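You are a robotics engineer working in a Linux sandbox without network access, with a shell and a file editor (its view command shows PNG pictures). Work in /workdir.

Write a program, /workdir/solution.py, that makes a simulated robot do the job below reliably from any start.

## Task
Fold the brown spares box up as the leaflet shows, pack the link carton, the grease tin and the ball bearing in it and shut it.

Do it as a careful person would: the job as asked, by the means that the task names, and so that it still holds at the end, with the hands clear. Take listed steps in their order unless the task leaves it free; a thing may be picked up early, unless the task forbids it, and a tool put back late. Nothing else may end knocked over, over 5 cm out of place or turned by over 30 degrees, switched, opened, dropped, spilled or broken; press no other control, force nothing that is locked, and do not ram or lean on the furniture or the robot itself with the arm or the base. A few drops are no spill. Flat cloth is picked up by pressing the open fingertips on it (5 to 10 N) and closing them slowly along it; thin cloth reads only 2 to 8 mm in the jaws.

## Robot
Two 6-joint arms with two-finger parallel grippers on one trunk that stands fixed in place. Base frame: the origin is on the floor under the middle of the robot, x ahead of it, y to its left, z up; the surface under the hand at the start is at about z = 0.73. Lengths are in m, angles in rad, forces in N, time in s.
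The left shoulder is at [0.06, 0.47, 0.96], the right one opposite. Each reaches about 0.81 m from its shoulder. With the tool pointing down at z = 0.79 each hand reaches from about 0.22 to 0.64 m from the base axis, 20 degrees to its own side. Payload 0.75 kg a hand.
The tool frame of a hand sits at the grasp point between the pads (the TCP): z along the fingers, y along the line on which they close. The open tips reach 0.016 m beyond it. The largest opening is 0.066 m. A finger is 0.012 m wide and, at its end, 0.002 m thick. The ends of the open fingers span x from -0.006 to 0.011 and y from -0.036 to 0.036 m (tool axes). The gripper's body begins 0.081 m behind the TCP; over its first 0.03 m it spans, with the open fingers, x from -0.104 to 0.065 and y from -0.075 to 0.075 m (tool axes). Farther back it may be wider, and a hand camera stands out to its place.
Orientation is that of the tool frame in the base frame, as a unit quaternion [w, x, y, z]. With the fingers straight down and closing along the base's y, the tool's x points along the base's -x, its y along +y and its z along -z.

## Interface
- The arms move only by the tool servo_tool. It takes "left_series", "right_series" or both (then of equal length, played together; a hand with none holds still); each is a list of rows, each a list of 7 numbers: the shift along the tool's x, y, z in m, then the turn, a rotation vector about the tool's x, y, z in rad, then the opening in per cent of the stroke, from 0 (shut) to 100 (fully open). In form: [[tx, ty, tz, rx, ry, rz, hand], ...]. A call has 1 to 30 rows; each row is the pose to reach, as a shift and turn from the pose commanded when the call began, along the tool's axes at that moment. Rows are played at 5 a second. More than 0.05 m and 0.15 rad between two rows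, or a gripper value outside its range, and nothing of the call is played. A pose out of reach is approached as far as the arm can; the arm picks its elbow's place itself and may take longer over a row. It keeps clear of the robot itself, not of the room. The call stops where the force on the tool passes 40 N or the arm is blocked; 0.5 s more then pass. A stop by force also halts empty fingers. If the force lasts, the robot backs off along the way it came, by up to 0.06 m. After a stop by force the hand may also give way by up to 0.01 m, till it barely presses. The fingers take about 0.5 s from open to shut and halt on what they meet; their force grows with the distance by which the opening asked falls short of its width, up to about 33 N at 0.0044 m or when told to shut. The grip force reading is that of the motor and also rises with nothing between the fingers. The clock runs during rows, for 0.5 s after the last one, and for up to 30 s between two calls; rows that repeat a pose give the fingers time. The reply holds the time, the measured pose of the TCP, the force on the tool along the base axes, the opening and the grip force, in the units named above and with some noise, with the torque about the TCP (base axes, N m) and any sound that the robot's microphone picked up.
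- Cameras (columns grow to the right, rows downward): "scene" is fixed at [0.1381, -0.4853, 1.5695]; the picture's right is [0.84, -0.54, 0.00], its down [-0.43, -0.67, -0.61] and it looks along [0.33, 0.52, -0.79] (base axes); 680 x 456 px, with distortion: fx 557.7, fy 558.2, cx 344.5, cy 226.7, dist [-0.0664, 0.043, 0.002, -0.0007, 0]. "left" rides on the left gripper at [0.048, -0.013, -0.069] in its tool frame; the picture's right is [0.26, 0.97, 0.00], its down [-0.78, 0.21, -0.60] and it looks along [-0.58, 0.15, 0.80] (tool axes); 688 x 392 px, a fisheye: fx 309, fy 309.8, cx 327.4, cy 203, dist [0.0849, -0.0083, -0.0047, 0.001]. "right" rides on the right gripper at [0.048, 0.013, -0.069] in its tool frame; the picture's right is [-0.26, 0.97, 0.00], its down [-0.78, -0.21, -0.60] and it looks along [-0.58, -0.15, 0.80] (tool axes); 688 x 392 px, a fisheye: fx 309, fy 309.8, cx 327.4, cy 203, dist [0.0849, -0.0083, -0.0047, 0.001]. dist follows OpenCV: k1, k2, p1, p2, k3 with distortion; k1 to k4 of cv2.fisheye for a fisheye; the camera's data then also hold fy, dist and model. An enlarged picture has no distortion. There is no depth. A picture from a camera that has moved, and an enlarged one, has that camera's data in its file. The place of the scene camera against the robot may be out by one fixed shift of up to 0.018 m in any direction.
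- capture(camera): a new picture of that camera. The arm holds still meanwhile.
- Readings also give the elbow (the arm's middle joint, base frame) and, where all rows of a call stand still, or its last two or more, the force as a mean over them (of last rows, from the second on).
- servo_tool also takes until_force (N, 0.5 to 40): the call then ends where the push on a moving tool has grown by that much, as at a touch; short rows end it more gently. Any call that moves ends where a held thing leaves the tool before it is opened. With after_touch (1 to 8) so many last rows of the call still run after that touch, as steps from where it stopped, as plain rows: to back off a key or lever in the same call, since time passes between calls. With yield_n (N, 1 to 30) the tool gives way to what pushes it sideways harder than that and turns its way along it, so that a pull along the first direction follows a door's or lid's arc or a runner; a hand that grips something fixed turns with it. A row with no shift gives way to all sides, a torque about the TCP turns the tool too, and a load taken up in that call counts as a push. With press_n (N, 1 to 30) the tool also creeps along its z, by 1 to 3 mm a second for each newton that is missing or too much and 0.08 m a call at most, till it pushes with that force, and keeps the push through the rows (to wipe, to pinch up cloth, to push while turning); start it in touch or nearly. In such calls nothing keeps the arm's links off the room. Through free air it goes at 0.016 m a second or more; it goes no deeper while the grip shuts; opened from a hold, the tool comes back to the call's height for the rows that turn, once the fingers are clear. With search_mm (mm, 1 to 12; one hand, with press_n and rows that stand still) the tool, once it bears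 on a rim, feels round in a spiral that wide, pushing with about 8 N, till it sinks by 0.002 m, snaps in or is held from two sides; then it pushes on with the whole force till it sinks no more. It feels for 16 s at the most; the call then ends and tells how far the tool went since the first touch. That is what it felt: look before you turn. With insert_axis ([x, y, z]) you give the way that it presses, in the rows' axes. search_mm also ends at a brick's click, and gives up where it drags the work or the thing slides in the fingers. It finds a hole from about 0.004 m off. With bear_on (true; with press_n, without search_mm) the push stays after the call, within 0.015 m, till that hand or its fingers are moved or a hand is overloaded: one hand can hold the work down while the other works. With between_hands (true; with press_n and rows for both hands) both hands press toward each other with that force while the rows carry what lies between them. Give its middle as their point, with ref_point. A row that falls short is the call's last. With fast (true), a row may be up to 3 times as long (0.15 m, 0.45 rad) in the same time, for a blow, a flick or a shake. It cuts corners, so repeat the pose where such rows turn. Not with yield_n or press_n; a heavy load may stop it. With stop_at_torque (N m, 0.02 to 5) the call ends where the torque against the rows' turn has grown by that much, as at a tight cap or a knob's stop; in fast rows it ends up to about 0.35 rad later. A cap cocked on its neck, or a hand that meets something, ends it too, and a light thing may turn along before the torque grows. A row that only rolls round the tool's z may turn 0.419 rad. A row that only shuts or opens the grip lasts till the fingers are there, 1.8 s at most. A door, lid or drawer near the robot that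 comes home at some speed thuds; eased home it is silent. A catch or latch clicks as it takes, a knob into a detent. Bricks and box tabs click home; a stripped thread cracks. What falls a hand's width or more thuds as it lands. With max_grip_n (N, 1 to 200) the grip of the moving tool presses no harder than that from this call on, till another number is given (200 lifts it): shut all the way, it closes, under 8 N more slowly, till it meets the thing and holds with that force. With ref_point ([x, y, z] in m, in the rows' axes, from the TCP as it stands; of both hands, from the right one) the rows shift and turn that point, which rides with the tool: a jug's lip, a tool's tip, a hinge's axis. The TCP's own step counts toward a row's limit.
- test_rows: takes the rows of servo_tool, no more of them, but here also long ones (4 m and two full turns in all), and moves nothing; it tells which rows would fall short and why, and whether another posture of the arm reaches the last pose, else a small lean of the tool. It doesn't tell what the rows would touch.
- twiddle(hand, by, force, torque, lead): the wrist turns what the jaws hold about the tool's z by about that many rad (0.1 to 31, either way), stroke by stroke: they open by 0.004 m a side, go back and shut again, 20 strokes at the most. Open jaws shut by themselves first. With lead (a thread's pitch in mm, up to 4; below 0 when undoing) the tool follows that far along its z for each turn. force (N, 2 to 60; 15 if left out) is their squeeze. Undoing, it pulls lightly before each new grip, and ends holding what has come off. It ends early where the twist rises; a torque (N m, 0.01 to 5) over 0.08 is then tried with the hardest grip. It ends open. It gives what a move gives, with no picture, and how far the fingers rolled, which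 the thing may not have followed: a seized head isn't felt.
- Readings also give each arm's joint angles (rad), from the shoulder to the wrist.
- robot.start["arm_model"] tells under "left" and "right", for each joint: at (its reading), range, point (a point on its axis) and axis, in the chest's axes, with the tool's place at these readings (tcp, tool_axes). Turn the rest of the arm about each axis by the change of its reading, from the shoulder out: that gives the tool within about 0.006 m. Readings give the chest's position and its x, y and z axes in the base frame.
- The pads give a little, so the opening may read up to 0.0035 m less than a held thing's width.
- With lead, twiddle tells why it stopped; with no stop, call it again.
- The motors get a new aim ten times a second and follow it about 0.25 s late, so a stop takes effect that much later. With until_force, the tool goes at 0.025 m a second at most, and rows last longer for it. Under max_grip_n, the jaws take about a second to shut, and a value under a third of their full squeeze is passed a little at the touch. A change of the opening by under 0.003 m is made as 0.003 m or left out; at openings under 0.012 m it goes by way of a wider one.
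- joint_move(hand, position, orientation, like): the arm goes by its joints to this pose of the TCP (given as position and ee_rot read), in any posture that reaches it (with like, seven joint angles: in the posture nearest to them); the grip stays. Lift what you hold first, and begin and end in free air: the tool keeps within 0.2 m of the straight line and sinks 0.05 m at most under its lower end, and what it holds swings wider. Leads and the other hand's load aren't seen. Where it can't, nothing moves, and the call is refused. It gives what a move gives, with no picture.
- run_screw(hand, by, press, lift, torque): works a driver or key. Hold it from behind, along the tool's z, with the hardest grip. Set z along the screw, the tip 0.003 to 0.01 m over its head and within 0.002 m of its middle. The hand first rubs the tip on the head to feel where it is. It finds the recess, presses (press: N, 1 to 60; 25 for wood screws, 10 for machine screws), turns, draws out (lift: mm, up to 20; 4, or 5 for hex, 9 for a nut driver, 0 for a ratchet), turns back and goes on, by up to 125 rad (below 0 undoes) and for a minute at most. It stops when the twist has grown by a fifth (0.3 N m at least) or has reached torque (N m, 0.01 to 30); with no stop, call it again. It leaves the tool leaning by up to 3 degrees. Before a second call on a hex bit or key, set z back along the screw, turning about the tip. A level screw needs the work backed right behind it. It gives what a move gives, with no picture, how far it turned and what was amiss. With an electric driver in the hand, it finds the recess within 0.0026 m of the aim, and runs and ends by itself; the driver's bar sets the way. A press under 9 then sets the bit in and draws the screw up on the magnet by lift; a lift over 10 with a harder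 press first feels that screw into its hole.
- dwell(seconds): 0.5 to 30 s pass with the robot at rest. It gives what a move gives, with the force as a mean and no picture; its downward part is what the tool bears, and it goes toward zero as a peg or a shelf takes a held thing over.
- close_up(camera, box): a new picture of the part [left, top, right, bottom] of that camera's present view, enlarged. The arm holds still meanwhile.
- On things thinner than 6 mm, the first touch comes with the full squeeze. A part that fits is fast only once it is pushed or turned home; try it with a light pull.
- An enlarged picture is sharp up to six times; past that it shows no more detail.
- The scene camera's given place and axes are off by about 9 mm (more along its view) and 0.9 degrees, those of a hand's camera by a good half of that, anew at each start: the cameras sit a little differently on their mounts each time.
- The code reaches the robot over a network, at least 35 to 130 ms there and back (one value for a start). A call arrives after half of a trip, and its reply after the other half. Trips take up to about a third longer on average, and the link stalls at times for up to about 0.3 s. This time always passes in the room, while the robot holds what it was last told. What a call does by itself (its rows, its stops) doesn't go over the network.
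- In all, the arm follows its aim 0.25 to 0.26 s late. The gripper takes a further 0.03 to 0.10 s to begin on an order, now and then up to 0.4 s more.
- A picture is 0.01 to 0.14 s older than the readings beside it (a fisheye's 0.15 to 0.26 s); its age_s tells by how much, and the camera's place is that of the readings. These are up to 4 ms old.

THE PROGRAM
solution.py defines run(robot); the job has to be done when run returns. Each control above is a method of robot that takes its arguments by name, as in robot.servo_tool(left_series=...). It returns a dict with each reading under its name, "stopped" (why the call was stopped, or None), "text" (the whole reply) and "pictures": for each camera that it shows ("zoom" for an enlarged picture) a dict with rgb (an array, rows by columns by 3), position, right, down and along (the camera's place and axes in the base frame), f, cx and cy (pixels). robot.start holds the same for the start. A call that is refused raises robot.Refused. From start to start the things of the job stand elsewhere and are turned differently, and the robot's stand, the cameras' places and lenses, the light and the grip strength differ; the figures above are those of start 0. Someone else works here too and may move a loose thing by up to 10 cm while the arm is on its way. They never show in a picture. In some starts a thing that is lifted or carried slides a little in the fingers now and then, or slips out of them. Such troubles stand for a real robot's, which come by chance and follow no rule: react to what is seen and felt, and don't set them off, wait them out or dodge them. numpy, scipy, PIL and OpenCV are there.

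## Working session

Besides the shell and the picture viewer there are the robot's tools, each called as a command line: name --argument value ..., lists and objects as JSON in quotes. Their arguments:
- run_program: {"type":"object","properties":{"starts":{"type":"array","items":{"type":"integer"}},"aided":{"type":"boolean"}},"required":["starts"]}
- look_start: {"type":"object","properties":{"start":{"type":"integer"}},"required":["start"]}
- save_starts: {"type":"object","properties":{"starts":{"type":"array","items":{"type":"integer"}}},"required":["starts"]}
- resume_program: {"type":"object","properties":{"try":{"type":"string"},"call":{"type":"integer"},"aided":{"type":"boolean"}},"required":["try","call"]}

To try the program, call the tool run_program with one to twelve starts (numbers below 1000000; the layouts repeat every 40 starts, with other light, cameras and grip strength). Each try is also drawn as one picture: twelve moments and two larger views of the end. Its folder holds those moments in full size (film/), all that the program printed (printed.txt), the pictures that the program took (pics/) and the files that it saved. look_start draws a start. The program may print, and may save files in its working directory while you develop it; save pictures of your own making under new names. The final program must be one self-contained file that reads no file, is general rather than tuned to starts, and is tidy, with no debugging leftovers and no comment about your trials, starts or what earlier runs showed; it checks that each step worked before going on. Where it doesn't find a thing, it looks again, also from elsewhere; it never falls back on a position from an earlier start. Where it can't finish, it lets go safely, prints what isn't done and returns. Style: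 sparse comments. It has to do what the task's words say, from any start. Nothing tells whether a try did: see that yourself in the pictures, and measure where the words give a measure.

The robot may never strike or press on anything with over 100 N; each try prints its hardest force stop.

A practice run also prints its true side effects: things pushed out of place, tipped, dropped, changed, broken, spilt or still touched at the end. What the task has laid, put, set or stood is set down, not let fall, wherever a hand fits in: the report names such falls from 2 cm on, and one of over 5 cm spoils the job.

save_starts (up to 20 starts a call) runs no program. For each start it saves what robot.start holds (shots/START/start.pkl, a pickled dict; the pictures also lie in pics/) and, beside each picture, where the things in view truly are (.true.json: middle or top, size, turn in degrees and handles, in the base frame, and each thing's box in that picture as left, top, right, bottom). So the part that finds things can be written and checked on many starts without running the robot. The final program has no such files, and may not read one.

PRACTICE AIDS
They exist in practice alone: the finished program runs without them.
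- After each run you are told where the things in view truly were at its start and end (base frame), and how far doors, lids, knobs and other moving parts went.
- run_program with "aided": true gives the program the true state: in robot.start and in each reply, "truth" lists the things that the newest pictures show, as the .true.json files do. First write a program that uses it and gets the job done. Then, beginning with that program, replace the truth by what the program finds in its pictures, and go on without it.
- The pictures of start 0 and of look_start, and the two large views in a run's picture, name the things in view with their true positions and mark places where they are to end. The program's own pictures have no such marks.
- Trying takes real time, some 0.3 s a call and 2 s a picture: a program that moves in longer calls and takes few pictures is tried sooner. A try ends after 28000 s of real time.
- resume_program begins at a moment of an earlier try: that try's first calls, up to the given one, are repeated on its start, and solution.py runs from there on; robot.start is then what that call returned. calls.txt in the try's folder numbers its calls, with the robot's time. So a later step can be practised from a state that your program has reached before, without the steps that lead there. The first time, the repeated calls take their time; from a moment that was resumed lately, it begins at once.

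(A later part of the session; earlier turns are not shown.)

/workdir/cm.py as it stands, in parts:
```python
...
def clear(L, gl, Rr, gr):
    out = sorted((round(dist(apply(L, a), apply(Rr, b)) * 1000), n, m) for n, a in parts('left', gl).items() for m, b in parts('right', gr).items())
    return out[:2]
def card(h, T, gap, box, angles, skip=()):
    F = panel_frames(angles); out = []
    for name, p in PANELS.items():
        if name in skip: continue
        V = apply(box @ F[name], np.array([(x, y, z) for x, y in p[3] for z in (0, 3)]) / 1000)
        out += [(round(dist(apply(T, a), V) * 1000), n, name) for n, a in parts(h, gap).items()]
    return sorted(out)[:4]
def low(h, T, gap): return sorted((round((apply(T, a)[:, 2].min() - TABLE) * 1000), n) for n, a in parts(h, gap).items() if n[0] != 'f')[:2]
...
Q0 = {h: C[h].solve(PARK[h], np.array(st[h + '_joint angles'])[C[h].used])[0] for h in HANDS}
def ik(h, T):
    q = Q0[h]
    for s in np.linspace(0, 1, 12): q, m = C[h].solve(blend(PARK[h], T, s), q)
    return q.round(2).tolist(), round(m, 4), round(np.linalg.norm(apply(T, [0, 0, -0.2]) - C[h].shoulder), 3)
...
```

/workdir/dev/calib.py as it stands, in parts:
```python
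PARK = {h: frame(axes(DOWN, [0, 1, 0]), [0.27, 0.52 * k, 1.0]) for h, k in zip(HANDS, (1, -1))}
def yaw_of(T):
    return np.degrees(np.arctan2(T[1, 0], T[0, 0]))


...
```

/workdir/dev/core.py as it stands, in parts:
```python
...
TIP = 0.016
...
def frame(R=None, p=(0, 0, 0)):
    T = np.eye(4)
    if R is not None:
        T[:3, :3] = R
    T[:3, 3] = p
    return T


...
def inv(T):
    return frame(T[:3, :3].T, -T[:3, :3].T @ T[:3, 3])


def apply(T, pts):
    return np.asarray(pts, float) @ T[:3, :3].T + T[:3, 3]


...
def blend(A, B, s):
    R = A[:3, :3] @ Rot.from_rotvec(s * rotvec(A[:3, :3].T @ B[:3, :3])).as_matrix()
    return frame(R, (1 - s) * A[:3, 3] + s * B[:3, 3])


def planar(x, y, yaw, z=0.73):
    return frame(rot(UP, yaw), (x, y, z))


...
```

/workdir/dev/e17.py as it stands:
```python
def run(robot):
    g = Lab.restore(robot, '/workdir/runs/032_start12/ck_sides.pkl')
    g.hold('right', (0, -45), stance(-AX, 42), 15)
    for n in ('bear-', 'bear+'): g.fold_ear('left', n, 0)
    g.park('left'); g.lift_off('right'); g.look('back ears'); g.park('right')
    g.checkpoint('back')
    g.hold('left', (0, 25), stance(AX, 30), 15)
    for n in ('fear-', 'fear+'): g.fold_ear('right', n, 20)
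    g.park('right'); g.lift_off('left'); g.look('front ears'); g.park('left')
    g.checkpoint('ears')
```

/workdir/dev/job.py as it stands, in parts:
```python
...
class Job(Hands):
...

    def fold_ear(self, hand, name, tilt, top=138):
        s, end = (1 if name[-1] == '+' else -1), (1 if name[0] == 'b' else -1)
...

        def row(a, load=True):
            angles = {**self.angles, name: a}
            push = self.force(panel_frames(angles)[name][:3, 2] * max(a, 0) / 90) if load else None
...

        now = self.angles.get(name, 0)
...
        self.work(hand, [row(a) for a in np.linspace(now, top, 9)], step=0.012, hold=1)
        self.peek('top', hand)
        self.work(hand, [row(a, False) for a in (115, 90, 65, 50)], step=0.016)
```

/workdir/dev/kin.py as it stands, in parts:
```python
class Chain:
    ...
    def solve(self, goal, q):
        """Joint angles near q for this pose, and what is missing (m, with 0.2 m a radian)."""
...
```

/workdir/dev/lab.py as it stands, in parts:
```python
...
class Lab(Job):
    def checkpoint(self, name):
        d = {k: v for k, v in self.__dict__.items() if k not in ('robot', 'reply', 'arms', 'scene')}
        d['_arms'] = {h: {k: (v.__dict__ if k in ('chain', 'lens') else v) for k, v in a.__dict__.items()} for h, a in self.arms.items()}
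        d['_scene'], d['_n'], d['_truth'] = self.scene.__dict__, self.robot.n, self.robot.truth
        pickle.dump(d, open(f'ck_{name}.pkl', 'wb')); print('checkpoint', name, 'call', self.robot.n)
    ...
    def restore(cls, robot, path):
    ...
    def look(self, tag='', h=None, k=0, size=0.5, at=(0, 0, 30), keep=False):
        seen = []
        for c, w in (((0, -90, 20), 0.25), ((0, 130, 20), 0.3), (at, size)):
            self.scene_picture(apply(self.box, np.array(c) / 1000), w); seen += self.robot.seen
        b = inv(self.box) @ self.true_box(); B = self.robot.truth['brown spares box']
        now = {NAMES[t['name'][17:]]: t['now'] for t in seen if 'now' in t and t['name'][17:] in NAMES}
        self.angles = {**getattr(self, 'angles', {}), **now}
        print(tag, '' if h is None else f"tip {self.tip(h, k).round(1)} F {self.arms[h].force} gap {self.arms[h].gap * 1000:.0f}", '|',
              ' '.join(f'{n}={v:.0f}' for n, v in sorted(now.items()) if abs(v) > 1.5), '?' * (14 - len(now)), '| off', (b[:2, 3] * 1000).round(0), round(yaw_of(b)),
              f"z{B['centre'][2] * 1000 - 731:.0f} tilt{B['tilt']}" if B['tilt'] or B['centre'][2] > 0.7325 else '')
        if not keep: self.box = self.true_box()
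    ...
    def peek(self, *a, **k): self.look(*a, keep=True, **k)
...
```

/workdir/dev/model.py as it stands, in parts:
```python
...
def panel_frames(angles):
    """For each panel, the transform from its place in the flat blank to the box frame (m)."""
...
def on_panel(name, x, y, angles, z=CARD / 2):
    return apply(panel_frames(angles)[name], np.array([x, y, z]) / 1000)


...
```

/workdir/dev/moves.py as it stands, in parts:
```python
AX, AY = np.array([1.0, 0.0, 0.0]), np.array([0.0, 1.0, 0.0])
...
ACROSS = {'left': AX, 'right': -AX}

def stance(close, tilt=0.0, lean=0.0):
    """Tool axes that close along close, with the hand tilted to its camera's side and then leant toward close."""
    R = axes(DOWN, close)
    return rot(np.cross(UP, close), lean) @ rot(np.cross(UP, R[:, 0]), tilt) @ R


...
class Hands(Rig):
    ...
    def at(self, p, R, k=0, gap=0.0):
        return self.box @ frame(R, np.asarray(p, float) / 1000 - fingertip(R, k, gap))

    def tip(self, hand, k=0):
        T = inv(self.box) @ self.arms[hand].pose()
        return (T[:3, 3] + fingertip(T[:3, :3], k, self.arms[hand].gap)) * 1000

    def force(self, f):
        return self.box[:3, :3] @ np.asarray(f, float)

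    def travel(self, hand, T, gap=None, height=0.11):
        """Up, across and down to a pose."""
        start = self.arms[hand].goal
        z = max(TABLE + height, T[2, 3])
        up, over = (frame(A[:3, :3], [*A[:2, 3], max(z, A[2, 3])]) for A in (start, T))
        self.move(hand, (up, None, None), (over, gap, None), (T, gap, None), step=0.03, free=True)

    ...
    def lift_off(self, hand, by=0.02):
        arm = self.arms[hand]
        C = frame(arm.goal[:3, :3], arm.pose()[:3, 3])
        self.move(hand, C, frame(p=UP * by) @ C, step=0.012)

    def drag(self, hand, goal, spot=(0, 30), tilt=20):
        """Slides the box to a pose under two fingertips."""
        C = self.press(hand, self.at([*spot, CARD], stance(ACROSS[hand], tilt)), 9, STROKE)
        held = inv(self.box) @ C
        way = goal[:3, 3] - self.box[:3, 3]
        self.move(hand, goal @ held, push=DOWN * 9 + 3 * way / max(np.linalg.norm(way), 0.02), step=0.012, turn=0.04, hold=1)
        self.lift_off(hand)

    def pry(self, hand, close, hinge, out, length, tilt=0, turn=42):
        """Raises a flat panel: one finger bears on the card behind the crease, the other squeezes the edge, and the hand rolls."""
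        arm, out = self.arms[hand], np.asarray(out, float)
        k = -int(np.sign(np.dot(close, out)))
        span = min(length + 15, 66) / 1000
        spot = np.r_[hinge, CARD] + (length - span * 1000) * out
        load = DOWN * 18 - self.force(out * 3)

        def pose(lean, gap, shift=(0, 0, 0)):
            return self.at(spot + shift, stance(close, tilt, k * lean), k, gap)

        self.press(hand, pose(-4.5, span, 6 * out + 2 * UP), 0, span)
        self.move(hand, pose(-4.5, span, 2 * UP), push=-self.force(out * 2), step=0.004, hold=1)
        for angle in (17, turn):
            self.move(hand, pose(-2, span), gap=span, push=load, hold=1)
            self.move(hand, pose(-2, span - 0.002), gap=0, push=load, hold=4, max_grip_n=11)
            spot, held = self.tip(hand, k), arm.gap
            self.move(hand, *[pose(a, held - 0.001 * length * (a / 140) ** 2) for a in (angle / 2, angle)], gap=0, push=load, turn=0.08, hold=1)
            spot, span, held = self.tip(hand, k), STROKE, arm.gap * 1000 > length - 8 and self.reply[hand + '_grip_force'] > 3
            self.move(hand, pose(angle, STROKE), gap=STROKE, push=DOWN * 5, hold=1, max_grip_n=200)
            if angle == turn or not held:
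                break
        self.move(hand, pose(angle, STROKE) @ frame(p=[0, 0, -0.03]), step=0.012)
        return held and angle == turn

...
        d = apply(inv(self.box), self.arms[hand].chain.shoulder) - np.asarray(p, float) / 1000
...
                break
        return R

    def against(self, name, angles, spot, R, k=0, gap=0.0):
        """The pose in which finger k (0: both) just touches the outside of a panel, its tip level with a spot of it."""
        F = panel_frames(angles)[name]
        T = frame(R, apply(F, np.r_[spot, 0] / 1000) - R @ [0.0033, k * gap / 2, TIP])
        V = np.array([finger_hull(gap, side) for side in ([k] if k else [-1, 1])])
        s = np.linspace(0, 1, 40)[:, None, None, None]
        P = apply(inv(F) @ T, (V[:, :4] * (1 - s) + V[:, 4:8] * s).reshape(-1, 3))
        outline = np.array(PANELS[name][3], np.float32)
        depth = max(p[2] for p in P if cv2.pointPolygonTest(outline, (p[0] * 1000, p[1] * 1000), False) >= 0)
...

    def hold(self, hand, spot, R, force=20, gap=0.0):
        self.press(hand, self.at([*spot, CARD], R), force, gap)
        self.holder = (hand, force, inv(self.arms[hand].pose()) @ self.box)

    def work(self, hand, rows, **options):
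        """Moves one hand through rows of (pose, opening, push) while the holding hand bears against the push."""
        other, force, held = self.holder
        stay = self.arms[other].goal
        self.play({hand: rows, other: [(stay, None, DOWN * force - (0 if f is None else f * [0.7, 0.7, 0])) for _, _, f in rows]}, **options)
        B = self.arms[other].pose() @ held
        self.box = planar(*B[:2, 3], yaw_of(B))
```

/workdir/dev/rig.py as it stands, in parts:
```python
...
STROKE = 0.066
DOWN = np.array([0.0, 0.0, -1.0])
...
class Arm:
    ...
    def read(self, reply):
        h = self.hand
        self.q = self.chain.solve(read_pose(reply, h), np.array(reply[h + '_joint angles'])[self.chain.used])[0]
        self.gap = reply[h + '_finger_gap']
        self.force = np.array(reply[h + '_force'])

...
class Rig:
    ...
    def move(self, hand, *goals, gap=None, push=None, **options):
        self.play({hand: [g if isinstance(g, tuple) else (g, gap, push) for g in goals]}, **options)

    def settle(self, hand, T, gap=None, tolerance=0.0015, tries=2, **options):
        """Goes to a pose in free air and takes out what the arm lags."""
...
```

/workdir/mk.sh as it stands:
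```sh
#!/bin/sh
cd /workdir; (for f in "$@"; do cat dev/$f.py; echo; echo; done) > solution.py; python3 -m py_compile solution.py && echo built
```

```bash
cd /workdir && python3 - <<'E'
s=open('dev/moves.py').read()
i=s.index("    def stick("); j=s.index("    def against(")
s=s[:i]+'''    def stick(self, hand, p, least=0):
        """A stance for this point: the hand is tilted toward its own shoulder as far as its reach asks."""
        d = apply(inv(self.box), self.arms[hand].chain.shoulder) - np.asarray(p, float) / 1000
        for tilt in range(least, 50, 2):
            R = stance([d[1], -d[0], 0], tilt)
            if np.linalg.norm(d + R[:, 2] * WRIST) < REACH:
                break
        return R

'''+s[j:]
s=s.replace("ACROSS = {","WRIST, REACH = 0.216, 0.565\nACROSS = {")
s=s.replace("        return self.box @ frame(p=-depth * F[:3, 2]) @ T","        way = F[:3, 2] * [1, 1, 0]\n        return self.box @ frame(p=-depth * way / (way @ way)) @ T")
open('dev/moves.py','w').write(s)
s=open('dev/job.py').read()
s=s[:s.index("    def fold_ear")]+'''    def fold_ear(self, hand, name, tilt, top=138):
        s, end = (1 if name[-1] == '+' else -1), (1 if name[0] == 'b' else -1)
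        R = self.stick(hand, (s * 135, end * 115, 28) if s > 0 else (-55, end * 55, 38), tilt)

        def row(a, load=True):
            angles = {**self.angles, name: a}
            push = self.force(panel_frames(angles)[name][:3, 2] * max(a, 0) / 90) if load else None
            return self.against(name, angles, (s * 112, end * 122), R), 0.0, push

        now = self.angles.get(name, 0)
        out = panel_frames(self.angles)[name][:3, 2] * [-1, -1, 0]
        self.travel(hand, frame(p=self.force(out * 0.013)) @ row(now)[0], 0.0)
        self.work(hand, [row(a) for a in np.linspace(now, top, 9)], step=0.012, hold=1)
        self.peek('top', hand)
        self.work(hand, [row(a, False) for a in (115, 90, 65, 50)], step=0.016)
'''
open('dev/job.py','w').write(s)
E
sed -i "s/fold_ear('left', n, 20)/fold_ear('left', n, 0)/; s/fold_ear('right', n, 42)/fold_ear('right', n, 20)/" dev/e17.py
./mk.sh core model vision kin rig calib moves job lab e17
cat > /tmp/a.py <<'E'
import sys; sys.path.insert(0,'/workdir')
from cm import *
class R_: start=st
g=Job(R_()); g.box=box=planar(0.389,0.174,-3); g.angles={'side+':70,'side-':70}
for hand,names,tilt,H in (('left',('bear-','bear+'),0,g.at((0,-45,3),stance(-AX,42))),('right',('fear-','fear+'),20,g.at((0,25,3),stance(AX,30)))):
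  for name in names:
    s, end = (1 if name[-1] == '+' else -1), (1 if name[0] == 'b' else -1)
    R = g.stick(hand, (s * 135, end * 115, 28) if s > 0 else (-55, end * 55, 38), tilt)
    for a in (0,138):
        T=g.against(name,{**g.angles,name:a},(s*112,end*122),R)
        print(name,round(np.degrees(np.arccos(-R[2,2]))),a,(apply(inv(box)@T,[0.003,0,TIP])*1000).round(),*ik(hand,T),(clear(T,0,H,0) if hand=='left' else clear(H,0,T,0))[0],card(hand,T,0,box,{**g.angles,name:a},(name,))[0])
E
python3 /tmp/a.py
```

```text
built
bear- 0 0 [-120.  122.   30.] [0.66, 0.24, 2.39, -0.0, 0.51, -0.05] 0.0 0.277 (78, 'dummy', 'dummy') (26, 'fa', 'side-')
bear- 0 138 [-63.  59.  39.] [0.71, 0.39, 2.06, -0.0, 0.7, 0.0] 0.0 0.361 (12, 'dummy', 'dummy') (22, 'fa', 'side-')
bear+ 0 0 [117. 122.  30.] [0.38, 0.72, 1.45, -0.0, 0.97, -0.0] 0.0 0.49 (107, 'bar', 'dummy') (31, 'fa', 'side+')
bear+ 0 138 [61. 61. 39.] [0.54, 0.63, 1.6, 0.0, 0.92, 0.16] 0.0 0.463 (31, 'bar', 'dummy') (24, 'fb', 'side+')
fear- 24 0 [-111. -122.   30.] [1.2, 0.74, 1.48, -0.05, 0.5, 0.09] 0.0001 0.484 (82, 'dummy', 'dummy') (36, 'fb', 'side-')
fear- 24 138 [-64. -58.  40.] [1.15, 0.98, 0.97, -0.01, 0.77, 0.02] 0.0 0.56 (15, 'dummy', 'dummy') (17, 'fb', 'side-')
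fear+ 38 0 [ 138. -122.   30.] [0.84, 1.04, 0.96, 0.02, 0.47, -0.03] 0.0 0.561 (99, 'dummy', 'bar') (45, 'fb', 'side+')
fear+ 38 138 [ 64. -57.  40.] [1.01, 1.08, 0.86, -0.19, 0.56, 0.28] 0.0 0.573 (30, 'dummy', 'bar') (25, 'fa', 'side+')
```

```bash
cd /workdir && sed -i "s/(0, -45), stance(-AX, 42)/(0, -56), stance(-AX, 43)/; s/(0, 25), stance(AX, 30)/(0, 28), stance(AX, 35)/" dev/e17.py && ./mk.sh core model vision kin rig calib moves job lab e17
```

```text
built
```

resume_program --try "032_start12" --call 156 --aided true

```text
start 12: the program ran to its end; ended at 327 s after 48 calls; force stops 0; side effects: none; picture: runs/033_start12/film.png
truly, at the start (base frame, m): brown spares box middle [0.421, 0.032, 0.731], turned -1.0 degrees; link carton middle [0.562, -0.223, 0.739], turned -148.0 degrees; brown spares box inside top [0.421, 0.034, 0.733], turned -1.0 degrees; grease tin middle [0.316, -0.218, 0.739], turned 109.0 degrees; ball bearing middle [0.461, -0.201, 0.739], turned -28.0 degrees; brown spares box left side middle [0.314, 0.034, 0.731], turned to 0.0 degrees (shut 90.0, open 0.0); brown spares box left back ear middle [0.316, 0.145, 0.731], turned to 0.0 degrees (shut 90.0, open 0.0); brown spares box back wall middle [0.423, 0.144, 0.731], turned to -0.0 degrees (shut 90.0, open 0.0); wheel fork middle [0.404, -0.439, 0.751], turned -88.0 degrees; brown spares box left front ear middle [0.312, -0.078, 0.731], turned to -0.0 degrees (shut 90.0, open 0.0); brown spares box left lid wing middle [0.329, 0.255, 0.731], turned to 0.0 degrees (shut 90.0, open 0.0); brown spares box inner wall middle [0.417, -0.136, 0.731], turned to 0.0 degrees (shut 90.0, open 0.0); brown spares box front wall middle [0.418, -0.08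, 0.731], turned to -0.0 degrees (shut 90.0, open 0.0); brown spares box lid middle [0.425, 0.25, 0.731], turned to 0.0 degrees (shut 90.0, open 0.0); wheel fork middle [0.274, -0.437, 0.751], turned -92.0 degrees; wheel fork middle [0.404, -0.509, 0.751], turned -93.0 degrees
truly, at the end (base frame, m): brown spares box middle [0.391, 0.171, 0.732], turned -3.0 degrees; link carton middle [0.562, -0.223, 0.739], turned -148.0 degrees; brown spares box inside top [0.392, 0.172, 0.733], turned -3.0 degrees; grease tin middle [0.316, -0.218, 0.739], turned 109.0 degrees; ball bearing middle [0.461, -0.201, 0.739], turned -28.0 degrees; wheel fork middle [0.274, -0.511, 0.751], turned -87.0 degrees; wheel fork middle [0.274, -0.437, 0.751], turned -92.0 degrees; brown spares box left lid wing middle [0.306, 0.396, 0.732], turned to 0.0 degrees (shut 90.0, open 0.0); wheel fork middle [0.404, -0.509, 0.751], turned -93.0 degrees; brown spares box lid flap middle [0.407, 0.49, 0.732], turned to 0.0 degrees (shut 90.0, open 0.0); polish bottle middle [0.4, 0.668, 0.77], turned -90.0 degrees; wheel fork middle [0.404, -0.439, 0.751], turned -88.0 degrees; felt wheel middle [0.322, 0.704, 0.739], turned 90.0 degrees; brown spares box lid middle [0.402, 0.389, 0.731], turned to 0.0 degrees (shut 90.0, open 0.0); compound bar middle [0.405, 0.739, 0.766], turned -98.0 degrees; brown spares box left back ear middle [0.327, 0.264, 0.766], turned to 74.5 degrees (shut 90.0, open 0.0)
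truly, parts that move: brown spares box left side turns from 90 (shut) to 0 (open) degrees: 0 at the start, 0 to 134.5 on the way, 62.7 at the end; brown spares box left back ear turns from 90 (shut) to 0 (open) degrees: 0 at the start, -0.7 to 142.9 on the way, 74.5 at the end; brown spares box back wall turns from 90 (shut) to 0 (open) degrees: -0 at the start, -0 to -0 on the way, -0 at the end; brown spares box left front ear turns from 90 (shut) to 0 (open) degrees: -0 at the start, -0.7 to 146.8 on the way, 75.6 at the end; brown spares box left lid wing turns from 90 (shut) to 0 (open) degrees: 0 at the start, 0 to 0 on the way, 0 at the end; brown spares box inner wall turns from 90 (shut) to 0 (open) degrees: 0 at the start, 0 to 11.4 on the way, 11.4 at the end; brown spares box front wall turns from 90 (shut) to 0 (open) degrees: -0 at the start, -0 to 0.1 on the way, 0 at the end; brown spares box lid turns from 90 (shut) to 0 (open) degrees: 0 at the start, 0 to 0 on the way, 0 at the end
top tip [-63.   56.3  39.1] F [-1.4  2.5  1.7] gap 0 | bear-=143 inner=11 side+=70 side-=74 top=4 ?? | off [-1. -1.] 0 
top tip [61.8 61.2 38.8] F [-3.9  3.4  1.9] gap 0 | bear+=142 bear-=74 inner=11 side+=73 side-=68 top=4 ??? | off [-1. -1.] 0 
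back ears  | bear+=74 bear-=74 inner=11 side+=67 side-=68 top=4 ??? | off [-1. -1.] 0 
checkpoint back call 181
top tip [-70.4 -58.4  35.1] F [-1.8 -5.8  1.5] gap 0 | bear+=74 bear-=74 fear-=147 inner=11 side+=67 side-=64 top=4 ?? | off [ 4. -2.] 1 
top tip [ 65.8 -61.1  33.5] F [-4.1 -6.1  1.1] gap 0 | bear+=74 bear-=74 fear+=130 fear-=76 inner=11 side+=64 side-=63 top=4 ??? | off [ 3. -2.] 1 
front ears  | bear+=74 bear-=74 fear+=66 fear-=76 inner=11 side+=64 side-=63 top=4 ?? | off [ 3. -2.] 0 
checkpoint ears call 204
```

```bash
cd /workdir && ls runs/033_start12/pics | tail -4; python3 mont.py - -7,-1 2 700
```

```text
244_zoom.json
244_zoom.png
245_zoom.json
245_zoom.png
```

View /workdir/pics/m.png

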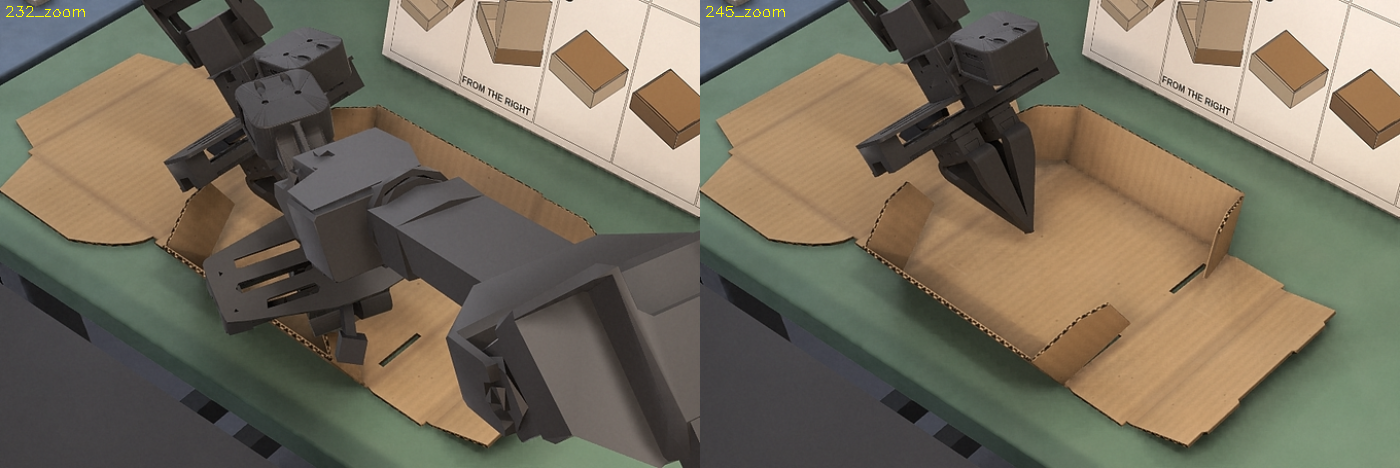

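```bash
cd /workdir && python3 - <<'E'
s=open('dev/moves.py').read()
s=s.replace("def against(self, name, angles, spot, R, k=0, gap=0.0):","def against(self, name, angles, spot, R, k=0, gap=0.0, level=False):")
s=s.replace("way = F[:3, 2] * [1, 1, 0]","way = F[:3, 2] * [1, 1, not level]")
i=s.index("    def drag("); j=s.index("    def pry(")
s=s[:i]+'''    def drag(self, hand, goal, spot=(0, 30), tilt=20):
        """Slides the box to a pose under two fingertips."""
        self.hold(hand, spot, stance(ACROSS[hand], tilt), 10, STROKE)
        self.slide(goal)
        self.lift_off(hand)

    def slide(self, goal):
        hand, force, held = self.holder
        way = goal[:3, 3] - self.box[:3, 3]
        self.move(hand, goal @ inv(held), push=DOWN * 10 + 4.5 * way / max(np.linalg.norm(way), 0.01), step=0.012, turn=0.04, hold=1)
        self.move(hand, goal @ inv(held), push=DOWN * force, hold=1)
        self.follow()

    def follow(self):
        hand, _, held = self.holder
        B = self.arms[hand].pose() @ held
        self.box = planar(*B[:2, 3], yaw_of(B))

'''+s[j:]
s=s.replace("""        B = self.arms[other].pose() @ held
        self.box = planar(*B[:2, 3], yaw_of(B))
""","        self.follow()\n").replace("other, force, held = self.holder","other, force, _ = self.holder")
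open('dev/moves.py','w').write(s)
s=open('dev/job.py').read()
s=s.replace("(s * 112, end * 122), R), 0.0","(s * 112, end * 122), R, level=True), 0.0")
s+='''
    def raise_front(self):
        """Scoops under the inner wall and lifts it, and the front wall with it."""
        def row(front, top, inner, lean, load):
            angles = dict(front=front, top=top, inner=inner)
            T = self.against('inner', angles, (0, -178), stance(AY, 0, -lean), -1, STROKE)
            return T, STROKE, self.force(panel_frames(angles)['inner'][:3, 2] * load)

        edge = on_panel('inner', 0, -190, self.angles, 0) * 1000
        R = stance(AY, 0, -32)
        self.travel('right', self.at([0, edge[1] - 9, 12], R, -1, STROKE), STROKE)
        self.settle('right', self.at([0, edge[1] - 7, 2], R, -1, STROKE))
        under = self.at([0, edge[1] + 0.7 * edge[2], 2], R, -1, STROKE), STROKE, None
        path = [(10, 9, 16, 36, 0.5), (27, 15, 20, 42, 0.8), (42, 19, 24, 46, 1), (55, 23, 27, 48, 1.5), (70, 33, 33, 48, 2), (80, 43, 42, 48, 2.5)]
        self.work('right', [under] + [row(*p) for p in path], step=0.01, hold=1)
        self.peek('top', 'right', -1)
        back = [(66, 33, 33, 48, 0), (48, 24, 24, 48, 0), (32, 16, 16, 48, 0)]
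        self.work('right', [row(*p) for p in back], step=0.014)

    def roll_in(self, x=0, tilt=15):
        """One finger curls the inner wall over the ears while the other keeps the front wall upright; then they squeeze."""
        def row(front, top, inner, lean, spare, load):
            angles = dict(front=front, top=top, inner=inner)
            F, R = panel_frames(angles), stance(AY, tilt, -lean)
            p = on_panel('inner', x, -179, angles, 0)
            gap = np.clip((on_panel('front', 0, -100, angles, 0) - p) @ F['front'][:3, 2] / -(R[:, 1] @ F['front'][:3, 2]) + spare / 1000, 0, STROKE)
            return self.box @ frame(R, p - R @ [0.0033, gap / 2, TIP]), gap, self.force(load)

        front, top, inner = (self.angles[n] for n in ('front', 'top', 'inner'))
        first = row(front, top, inner, 48, 0, (0, 0, 0))
        self.travel('right', first[0] @ frame(p=[0, 0, -0.015]), first[1])
        path = [(60, 30, 30, 48, 8, (0, 1.5, 0)), (78, 40, 40, 44, 5, (0, 2, -1)), (86, 50, 50, 32, 2, (0, 1, -2)), (88, 62, 62, 14, 1, (0, 2, -2)),
                (89, 75, 75, 4, 0, (0, 2, -1)), (90, 85, 85, 2, 0, (0, 2, 0)), (90, 90, 90, 1, -1, (0, 2, 0))]
        self.work('right', [first])
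        for p in path:
            self.work('right', [row(*p)], step=0.008, hold=1)
            self.peek(str(p[:3]), 'right', 1, 0.3, (0, -80, 40))
'''
open('dev/job.py','w').write(s)
E
cat > dev/e17.py <<'E'
def run(robot):
    g = Lab.restore(robot, '/workdir/runs/033_start12/ck_ears.pkl')
    g.hold('left', (0, 12), stance(AX, 35), 16, STROKE)
    g.trace = 'r'
    g.raise_front(); g.trace = ''
    g.move('right', frame(p=[0, -0.06, 0.03]) @ g.arms['right'].goal); g.look('front')
    g.slide(planar(0.385, 0.09, 0)); g.look('slid')
    g.checkpoint('front')
E
./mk.sh core model vision kin rig calib moves job lab e17
```

```text
built
```

resume_program --try "033_start12" --call 204 --aided true

```text
start 12: the program ran to its end; ended at 356 s after 23 calls; force stops 0; side effects: spares box is still touched; picture: runs/034_start12/film.png
truly, at the start (base frame, m): brown spares box middle [0.421, 0.032, 0.731], turned -1.0 degrees; link carton middle [0.562, -0.223, 0.739], turned -148.0 degrees; brown spares box inside top [0.421, 0.034, 0.733], turned -1.0 degrees; grease tin middle [0.316, -0.218, 0.739], turned 109.0 degrees; ball bearing middle [0.461, -0.201, 0.739], turned -28.0 degrees; brown spares box left side middle [0.314, 0.034, 0.731], turned to 0.0 degrees (shut 90.0, open 0.0); brown spares box left back ear middle [0.316, 0.145, 0.731], turned to 0.0 degrees (shut 90.0, open 0.0); brown spares box back wall middle [0.423, 0.144, 0.731], turned to -0.0 degrees (shut 90.0, open 0.0); wheel fork middle [0.404, -0.439, 0.751], turned -88.0 degrees; brown spares box left front ear middle [0.312, -0.078, 0.731], turned to -0.0 degrees (shut 90.0, open 0.0); brown spares box left lid wing middle [0.329, 0.255, 0.731], turned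 to 0.0 degrees (shut 90.0, open 0.0); brown spares box inner wall middle [0.417, -0.136, 0.731], turned to 0.0 degrees (shut 90.0, open 0.0); brown spares box front wall middle [0.418, -0.08, 0.731], turned to -0.0 degrees (shut 90.0, open 0.0); brown spares box lid middle [0.425, 0.25, 0.731], turned to 0.0 degrees (shut 90.0, open 0.0); wheel fork middle [0.274, -0.437, 0.751], turned -92.0 degrees; wheel fork middle [0.404, -0.509, 0.751], turned -93.0 degrees
truly, at the end (base frame, m): brown spares box middle [0.385, 0.089, 0.731], turned -1.0 degrees; link carton middle [0.562, -0.223, 0.739], turned -148.0 degrees; brown spares box inside top [0.385, 0.091, 0.733], turned -1.0 degrees; grease tin middle [0.316, -0.218, 0.739], turned 109.0 degrees; ball bearing middle [0.461, -0.201, 0.739], turned -28.0 degrees; brown spares box inner wall middle [0.383, -0.044, 0.797], turned to 13.8 degrees (shut 90.0, open 0.0); brown spares box wall top middle [0.384, -0.033, 0.771], turned to 6.5 degrees (shut 90.0, open 0.0); brown spares box left side middle [0.292, 0.091, 0.754], turned to 63.1 degrees (shut 90.0, open 0.0); brown spares box back wall middle [0.387, 0.201, 0.732], turned to 0.0 degrees (shut 90.0, open 0.0); brown spares box right side middle [0.478, 0.088, 0.754], turned to 63.3 degrees (shut 90.0, open 0.0); brown spares box left back ear middle [0.317, 0.181, 0.766], turned to 74.2 degrees (shut 90.0, open 0.0); brown spares box right back ear middle [0.455, 0.179, 0.766], turned to 74.2 degrees (shut 90.0, open 0.0); brown spares box front wall middle [0.384, -0.014, 0.75], turned to 47.4 degrees (shut 90.0, open 0.0); brown spares box right front ear middle [0.453, -0.007, 0.766], turned to 66.1 degrees (shut 90.0, open 0.0); brown spares box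 left front ear middle [0.316, 0.0, 0.767], turned to 75.3 degrees (shut 90.0, open 0.0); brown spares box lid middle [0.388, 0.308, 0.732], turned to -0.0 degrees (shut 90.0, open 0.0)
truly, parts that move: brown spares box left side turns from 90 (shut) to 0 (open) degrees: 0 at the start, 0 to 73.9 on the way, 63.1 at the end; brown spares box left back ear turns from 90 (shut) to 0 (open) degrees: 0 at the start, -0.7 to 142.9 on the way, 74.2 at the end; brown spares box back wall turns from 90 (shut) to 0 (open) degrees: -0 at the start, -0 to -0 on the way, 0 at the end; brown spares box left front ear turns from 90 (shut) to 0 (open) degrees: -0 at the start, -0.7 to 146.8 on the way, 75.3 at the end; brown spares box left lid wing turns from 90 (shut) to 0 (open) degrees: 0 at the start, 0 to 0 on the way, 0 at the end; brown spares box inner wall turns from 90 (shut) to 0 (open) degrees: 0 at the start, 0 to 27.2 on the way, 13.8 at the end; brown spares box front wall turns from 90 (shut) to 0 (open) degrees: -0 at the start, -0 to 100.5 on the way, 47.4 at the end; brown spares box lid turns from 90 (shut) to 0 (open) degrees: 0 at the start, 0 to 0 on the way, -0 at the end
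   212r 1.7,-194.3,1.6 / 1.5,-138.7,37.0 g65.9/0 F2,2,0 d2,1,-0 r-0.5,-0.2,-0.1
   213r -0.2,-197.5,0.5 / 0.2,-141.6,34.9 g65.7/0 F4,3,0 d-0,-2,-2 r0.4,0.2,0.3
   214r -2.0,-58.7,69.0 / -1.9,-14.8,117.5 g65.5/0 F-5,-7,6 d-2,0,1 r0.2,0.3,0.1
top tip [ -2.  -58.6  69. ] F [-4.7 -6.7  5.8] gap 66 | bear+=74 bear-=74 fear+=118 fear-=118 front=100 inner=27 side+=64 side-=64 top=18 ??? | off [ 2. -2.] 0 
   218r -0.6,-151.9,57.5 / -0.2,-107.2,106.0 g65.9/0 F4,5,-2 d-0,-1,-6 r0.6,0.1,0.4
front  | bear+=74 bear-=74 fear+=67 fear-=76 front=50 inner=14 side+=63 side-=63 top=7 ??? | off [ 2. -2.] 0 
slid  | bear+=74 bear-=74 fear+=66 fear-=75 front=47 inner=14 side+=63 side-=63 top=6 ??? | off [ 2. -2.] -1 
checkpoint front call 227
```

```bash
cd /workdir && python3 - <<'E'
s=open('dev/job.py').read()
s=s.replace("p = on_panel('inner', x, -179, angles, 0)","p = on_panel('inner', x, -183, angles, 0)")
s=s.replace("path = [(60, 30, 30, 48, 8, (0, 1.5, 0)), (78, 40, 40, 44, 5, (0, 2, -1)),","path = [(68, 14, 22, 48, 8, (0, 1.5, 0)), (80, 25, 30, 48, 8, (0, 2, -1)), (84, 40, 40, 44, 5, (0, 2, -2)),")
open('dev/job.py','w').write(s)
s=open('dev/lab.py').read()
s=s.replace("""        for c, w in (((0, -90, 20), 0.25), ((0, 130, 20), 0.3), (at, size)):""","""        for c, w in ((at, size),):""")
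s=s.replace("if abs(v) > 1.5), '?'","if abs(v) > 1.5 and n[:4] not in self.mute), '?'").replace("    trace = ''\n","    trace = ''; mute = ()\n")
open('dev/lab.py','w').write(s)
E
cat > dev/e17.py <<'E'
def run(robot):
    g = Lab.restore(robot, '/workdir/runs/034_start12/ck_front.pkl'); g.mute = ('bear',)
    g.roll_in()
    g.checkpoint('rolled')
E
./mk.sh core model vision kin rig calib moves job lab e17
```

```text
built
```

resume_program --try "034_start12" --call 227 --aided true

```text
start 12: the program crashed; ended at 368 s after 13 calls; force stops 1, the hardest at 40 N; side effects: spares box is still touched; spares box inner is still touched; picture: runs/035_start12/film.png
truly, at the start (base frame, m): brown spares box middle [0.421, 0.032, 0.731], turned -1.0 degrees; link carton middle [0.562, -0.223, 0.739], turned -148.0 degrees; brown spares box inside top [0.421, 0.034, 0.733], turned -1.0 degrees; grease tin middle [0.316, -0.218, 0.739], turned 109.0 degrees; ball bearing middle [0.461, -0.201, 0.739], turned -28.0 degrees; brown spares box left side middle [0.314, 0.034, 0.731], turned to 0.0 degrees (shut 90.0, open 0.0); brown spares box left back ear middle [0.316, 0.145, 0.731], turned to 0.0 degrees (shut 90.0, open 0.0); brown spares box back wall middle [0.423, 0.144, 0.731], turned to -0.0 degrees (shut 90.0, open 0.0); wheel fork middle [0.404, -0.439, 0.751], turned -88.0 degrees; brown spares box left front ear middle [0.312, -0.078, 0.731], turned to -0.0 degrees (shut 90.0, open 0.0); brown spares box left lid wing middle [0.329, 0.255, 0.731], turned to 0.0 degrees (shut 90.0, open 0.0); brown spares box inner wall middle [0.417, -0.136, 0.731], turned to 0.0 degrees (shut 90.0, open 0.0); brown spares box front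 wall middle [0.418, -0.08, 0.731], turned to -0.0 degrees (shut 90.0, open 0.0); brown spares box lid middle [0.425, 0.25, 0.731], turned to 0.0 degrees (shut 90.0, open 0.0); wheel fork middle [0.274, -0.437, 0.751], turned -92.0 degrees; wheel fork middle [0.404, -0.509, 0.751], turned -93.0 degrees
truly, at the end (base frame, m): brown spares box middle [0.389, 0.093, 0.731], turned 0.0 degrees; link carton middle [0.562, -0.223, 0.739], turned -148.0 degrees; grease tin middle [0.316, -0.218, 0.739], turned 109.0 degrees; ball bearing middle [0.461, -0.201, 0.739], turned -28.0 degrees; brown spares box wall top middle [0.389, 0.018, 0.783], turned to 39.6 degrees (shut 90.0, open 0.0); brown spares box inner wall middle [0.389, 0.045, 0.783], turned to 44.3 degrees (shut 90.0, open 0.0); brown spares box front wall middle [0.389, 0.011, 0.756], turned to 100.6 degrees (shut 90.0, open 0.0); brown spares box left front ear middle [0.309, 0.035, 0.76], turned to 150.9 degrees (shut 90.0, open 0.0); brown spares box right front ear middle [0.469, 0.035, 0.76], turned to 151.0 degrees (shut 90.0, open 0.0); brown spares box back wall middle [0.388, 0.204, 0.732], turned to 0.0 degrees (shut 90.0, open 0.0); brown spares box left side middle [0.296, 0.092, 0.754], turned to 63.1 degrees (shut 90.0, open 0.0); brown spares box left back ear middle [0.32, 0.183, 0.766], turned to 74.2 degrees (shut 90.0, open 0.0); brown spares box right side middle [0.481, 0.093, 0.754], turned to 63.3 degrees (shut 90.0, open 0.0); brown spares box right back ear middle [0.457, 0.184, 0.766], turned to 74.2 degrees (shut 90.0, open 0.0); brown spares box lid middle [0.388, 0.311, 0.732], turned to -0.0 degrees (shut 90.0, open 0.0); brown spares box left lid wing middle [0.292, 0.314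, 0.732], turned to 0.0 degrees (shut 90.0, open 0.0)
truly, parts that move: brown spares box left side turns from 90 (shut) to 0 (open) degrees: 0 at the start, 0 to 69.6 on the way, 63.1 at the end; brown spares box left back ear turns from 90 (shut) to 0 (open) degrees: 0 at the start, 0 to 74.5 on the way, 74.2 at the end; brown spares box back wall turns from 90 (shut) to 0 (open) degrees: -0 at the start, -0 to -0 on the way, 0 at the end; brown spares box left front ear turns from 90 (shut) to 0 (open) degrees: -0 at the start, -0 to 151 on the way, 150.9 at the end; brown spares box left lid wing turns from 90 (shut) to 0 (open) degrees: 0 at the start, 0 to 0 on the way, 0 at the end; brown spares box inner wall turns from 90 (shut) to 0 (open) degrees: 0 at the start, 0 to 44.3 on the way, 44.3 at the end; brown spares box front wall turns from 90 (shut) to 0 (open) degrees: -0 at the start, -0 to 105.6 on the way, 100.6 at the end; brown spares box lid turns from 90 (shut) to 0 (open) degrees: 0 at the start, 0 to 0 on the way, -0 at the end
(68, 14, 22) tip [  0.  -97.6  92.3] F [-1.5 -3.8  1.2] gap 36 | fear+=83 fear-=83 front=76 inner=15 side+=63 side-=63 top=8 ??? | off [ 3. -2.] -2 
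(80, 25, 30) tip [  0.9 -65.   87.1] F [-1.2 -3.9  2.7] gap 53 | fear+=100 fear-=100 front=93 inner=21 side+=63 side-=63 top=11 ??? | off [ 3. -2.] -2 
(84, 40, 40) tip [  0.8 -47.7  73.9] F [-0.7 -1.7  7.2] gap 60 | fear+=118 fear-=118 front=100 inner=32 side+=66 side-=65 top=19 ??? | off [ 3. -2.] -2 
(86, 50, 50) tip [  1.3 -40.3  63.1] F [-2.4 -4.9  9. ] gap 55 | fear+=135 fear-=137 front=103 inner=37 side+=68 side-=68 top=27 ??? | off [ 3. -2.] -2 
(88, 62, 62) tip [  2.  -37.4  57.3] F [ -6.1 -10.3  18.1] gap 42 | fear+=146 fear-=148 front=106 inner=40 side+=66 side-=70 top=30 ??? | off [ 3. -2.] -2 
Traceback (most recent call last):
  File "solution.py", line 991, in run
    g.roll_in()
    ~~~~~~~~~^^
  File "solution.py", line 911, in roll_in
    self.work('right', [row(*p)], step=0.008, hold=1)
    ~~~~~~~~~^^^^^^^^^^^^^^^^^^^^^^^^^^^^^^^^^^^^^^^^
  File "solution.py", line 829, in work
    self.play({hand: rows, other: [(stay, None, DOWN * force - (0 if f is None else f * [0.7, 0.7, 0])) for _, _, f in rows]}, **options)
    ~~~~~~~~~^^^^^^^^^^^^^^^^^^^^^^^^^^^^^^^^^^^^^^^^^^^^^^^^^^^^^^^^^^^^^^^^^^^^^^^^^^^^^^^^^^^^^^^^^^^^^^^^^^^^^^^^^^^^^^^^^^^^^^^^^^^^
  File "solution.py", line 977, in play
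    try: super().play(paths, **kw)
         ~~~~~~~~~~~~^^^^^^^^^^^^^
  File "solution.py", line 537, in play
    raise Trouble(reply['stopped'])
<run_path>.Trouble: stopped in row 3 (right hand): the force on the tool passed its limit at 40 N (the readings are from after the stop) (hand on the other arm); the commanded pose is now the measured one
```

```bash
cd /workdir && python3 - <<'E'
s=open('dev/job.py').read()
s=s[:s.index("    def raise_front")]+'''    def crease_inner(self, x=-22, tilt=25):
        """Bends the inner wall's two stiff creases while the front wall is held flat."""
        def row(bend, lean, gap, load):
            angles = dict(top=0.43 * bend, inner=0.57 * bend)
            T = self.against('inner', angles, (x, -179), stance(AY, tilt, -lean), -1, gap)
            return T, gap, self.force(panel_frames(angles)['inner'][:3, 2] * load)

        self.hold('left', (10, -108), stance(AX, 42), 25)
        edge = on_panel('inner', 0, -190, self.angles, 0) * 1000
        R = stance(AY, tilt, -32)
        self.travel('right', self.at([x, edge[1] - 9, 12], R, -1, STROKE), STROKE)
        self.settle('right', self.at([x, edge[1] - 7, 2], R, -1, STROKE))
        under = self.at([x, edge[1] + 0.6 * edge[2], 2], R, -1, STROKE), STROKE, None
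        path = [(30, 36, 0.06, 2), (45, 42, 0.045, 3), (60, 46, 0.03, 4), (80, 48, 0.018, 5), (100, 48, 0.015, 6), (120, 48, 0.015, 7), (135, 48, 0.015, 8)]
        self.work('right', [under] + [row(*p) for p in path], step=0.008, hold=2)
        self.peek('top', 'right', -1, 0.3, (0, -100, 30))
        self.work('right', [row(bend, 48, gap, 0) for bend, gap in ((110, 0.015), (80, 0.018), (55, 0.03))], step=0.012)

    def roll_in(self, x=-35, tilt=25):
        """One finger raises the front and curls the inner wall over the ears, the other comes up behind; then they squeeze."""
        def row(front, bend, lean, spare, load):
            angles = dict(front=front, top=bend / 2 - (180 - bend) / 25, inner=bend / 2 + (180 - bend) / 25)
            F, R = panel_frames(angles), stance(AY, tilt, -lean)
            p = on_panel('inner', x, -182, angles, 0)
            gap = (p[2] - 0.024) / max(R[2, 1], 0.01)
            if front > 60:
                gap = (on_panel('front', 0, -100, angles, 0) - p) @ F['front'][:3, 2] / -(R[:, 1] @ F['front'][:3, 2]) + spare / 1000
            gap = np.clip(gap, 0, STROKE)
            return self.against('inner', angles, (x, -182), R, 1, gap), gap, self.force(load)

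        self.hold('left', (8, 35), stance(AX, 35), 18)
        front, bend = self.angles['front'], self.angles['top'] + self.angles['inner']
        first = row(front, bend, 46, 0, (0, 0, 0))
        self.travel('right', frame(p=self.force([0, -0.012, 0])) @ first[0], first[1])
        path = [(25, bend + 8, 48, 0, (0, 1, 0)), (50, bend + 16, 48, 0, (0, 1.5, 0)), (66, 90, 48, 10, (0, 2, -2)), (76, 108, 42, 4, (0, 2, -4)),
                (83, 128, 24, 1, (0, 2, -5)), (88, 150, 8, 0, (0, 2, -3)), (90, 168, 2, 0, (0, 2, 0)), (90, 180, 1, -2, (0, 2, 0))]
        self.work('right', [first])
        for p in path:
            self.work('right', [row(*p)], step=0.008, hold=1)
            self.peek(str(p[:2]), 'right', 1, 0.3, (0, -80, 40))
'''
open('dev/job.py','w').write(s)
E
cat >> cm.py <<'E'
class Dry(Job):
    """Plays ops without a robot and reports the least clearances."""
    def __init__(self, box, angles):
        class R_: start = st
        super().__init__(R_()); self.box, self.angles = box, dict(angles); self.worst = []
        for h, a in self.arms.items(): a.goal, a.grip, a.q = PARK[h], STROKE, Q0[h]
    def play(self, paths, **kw):
        for goals in zip(*paths.values()):
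            for h, (T, gap, push) in zip(paths, goals):
                a = self.arms[h]
                for s in (0.25, 0.5, 0.75, 1): a.q, miss = a.chain.solve(blend(a.goal, T, s), a.q)
                a.goal, a.grip = T, a.grip if gap is None else gap; a.gap = a.grip
                d = np.linalg.norm(apply(T, [0, 0, -0.2]) - a.chain.shoulder)
                self.worst += [('reach', -round(d, 3), h, round(miss, 3)), ('q5', round(abs(a.q[4]), 2), h), ('q6', -round(abs(a.q[5]), 2), h), ('low', *low(h, T, a.grip)[0], h)]
            L, R = self.arms['left'], self.arms['right']
            if np.linalg.norm(L.goal[:3, 3] - R.goal[:3, 3]) < 0.3: self.worst.append(('hands', *clear(L.goal, L.grip, R.goal, R.grip)[0], self.tip('right').round()))
    def peek(self, *a, **k): pass
    def report(self, tag):
        print(tag, [min((w for w in self.worst if w[0] == k), key=lambda w: w[1], default=None) for k in ('reach', 'q5', 'q6', 'low', 'hands')]); self.worst = []
        for h, a in self.arms.items(): a.goal, a.grip, a.q = PARK[h], STROKE, Q0[h]
np.set_printoptions(legacy='1.25')
E
./mk.sh core model vision kin rig calib moves job lab e17
cat > /tmp/a.py <<'E'
import sys; sys.path.insert(0,'/workdir')
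from cm import *
g=Dry(planar(0.389,0.174,-3),dict(front=0,top=4,inner=11))
g.crease_inner(); g.report('crease')
g=Dry(planar(0.389,0.1,0),dict(front=0,top=27,inner=35))
g.roll_in(); g.report('roll')
E
python3 /tmp/a.py
```

```text
built
crease [('reach', -0.446, 'right', 0.184), ('q5', 0.16, 'right'), ('q6', -3.02, 'right'), ('low', 20, 'cam', 'left'), ('hands', 15, 'fa', 'fb', array([ -21., -114.,   36.]))]
roll [('reach', -0.527, 'right', 0.0), ('q5', 0.2, 'right'), ('q6', -2.23, 'right'), ('low', 28, 'bar', 'right'), ('hands', 45, 'dummy', 'bar', array([-35., -74.,  18.]))]
```

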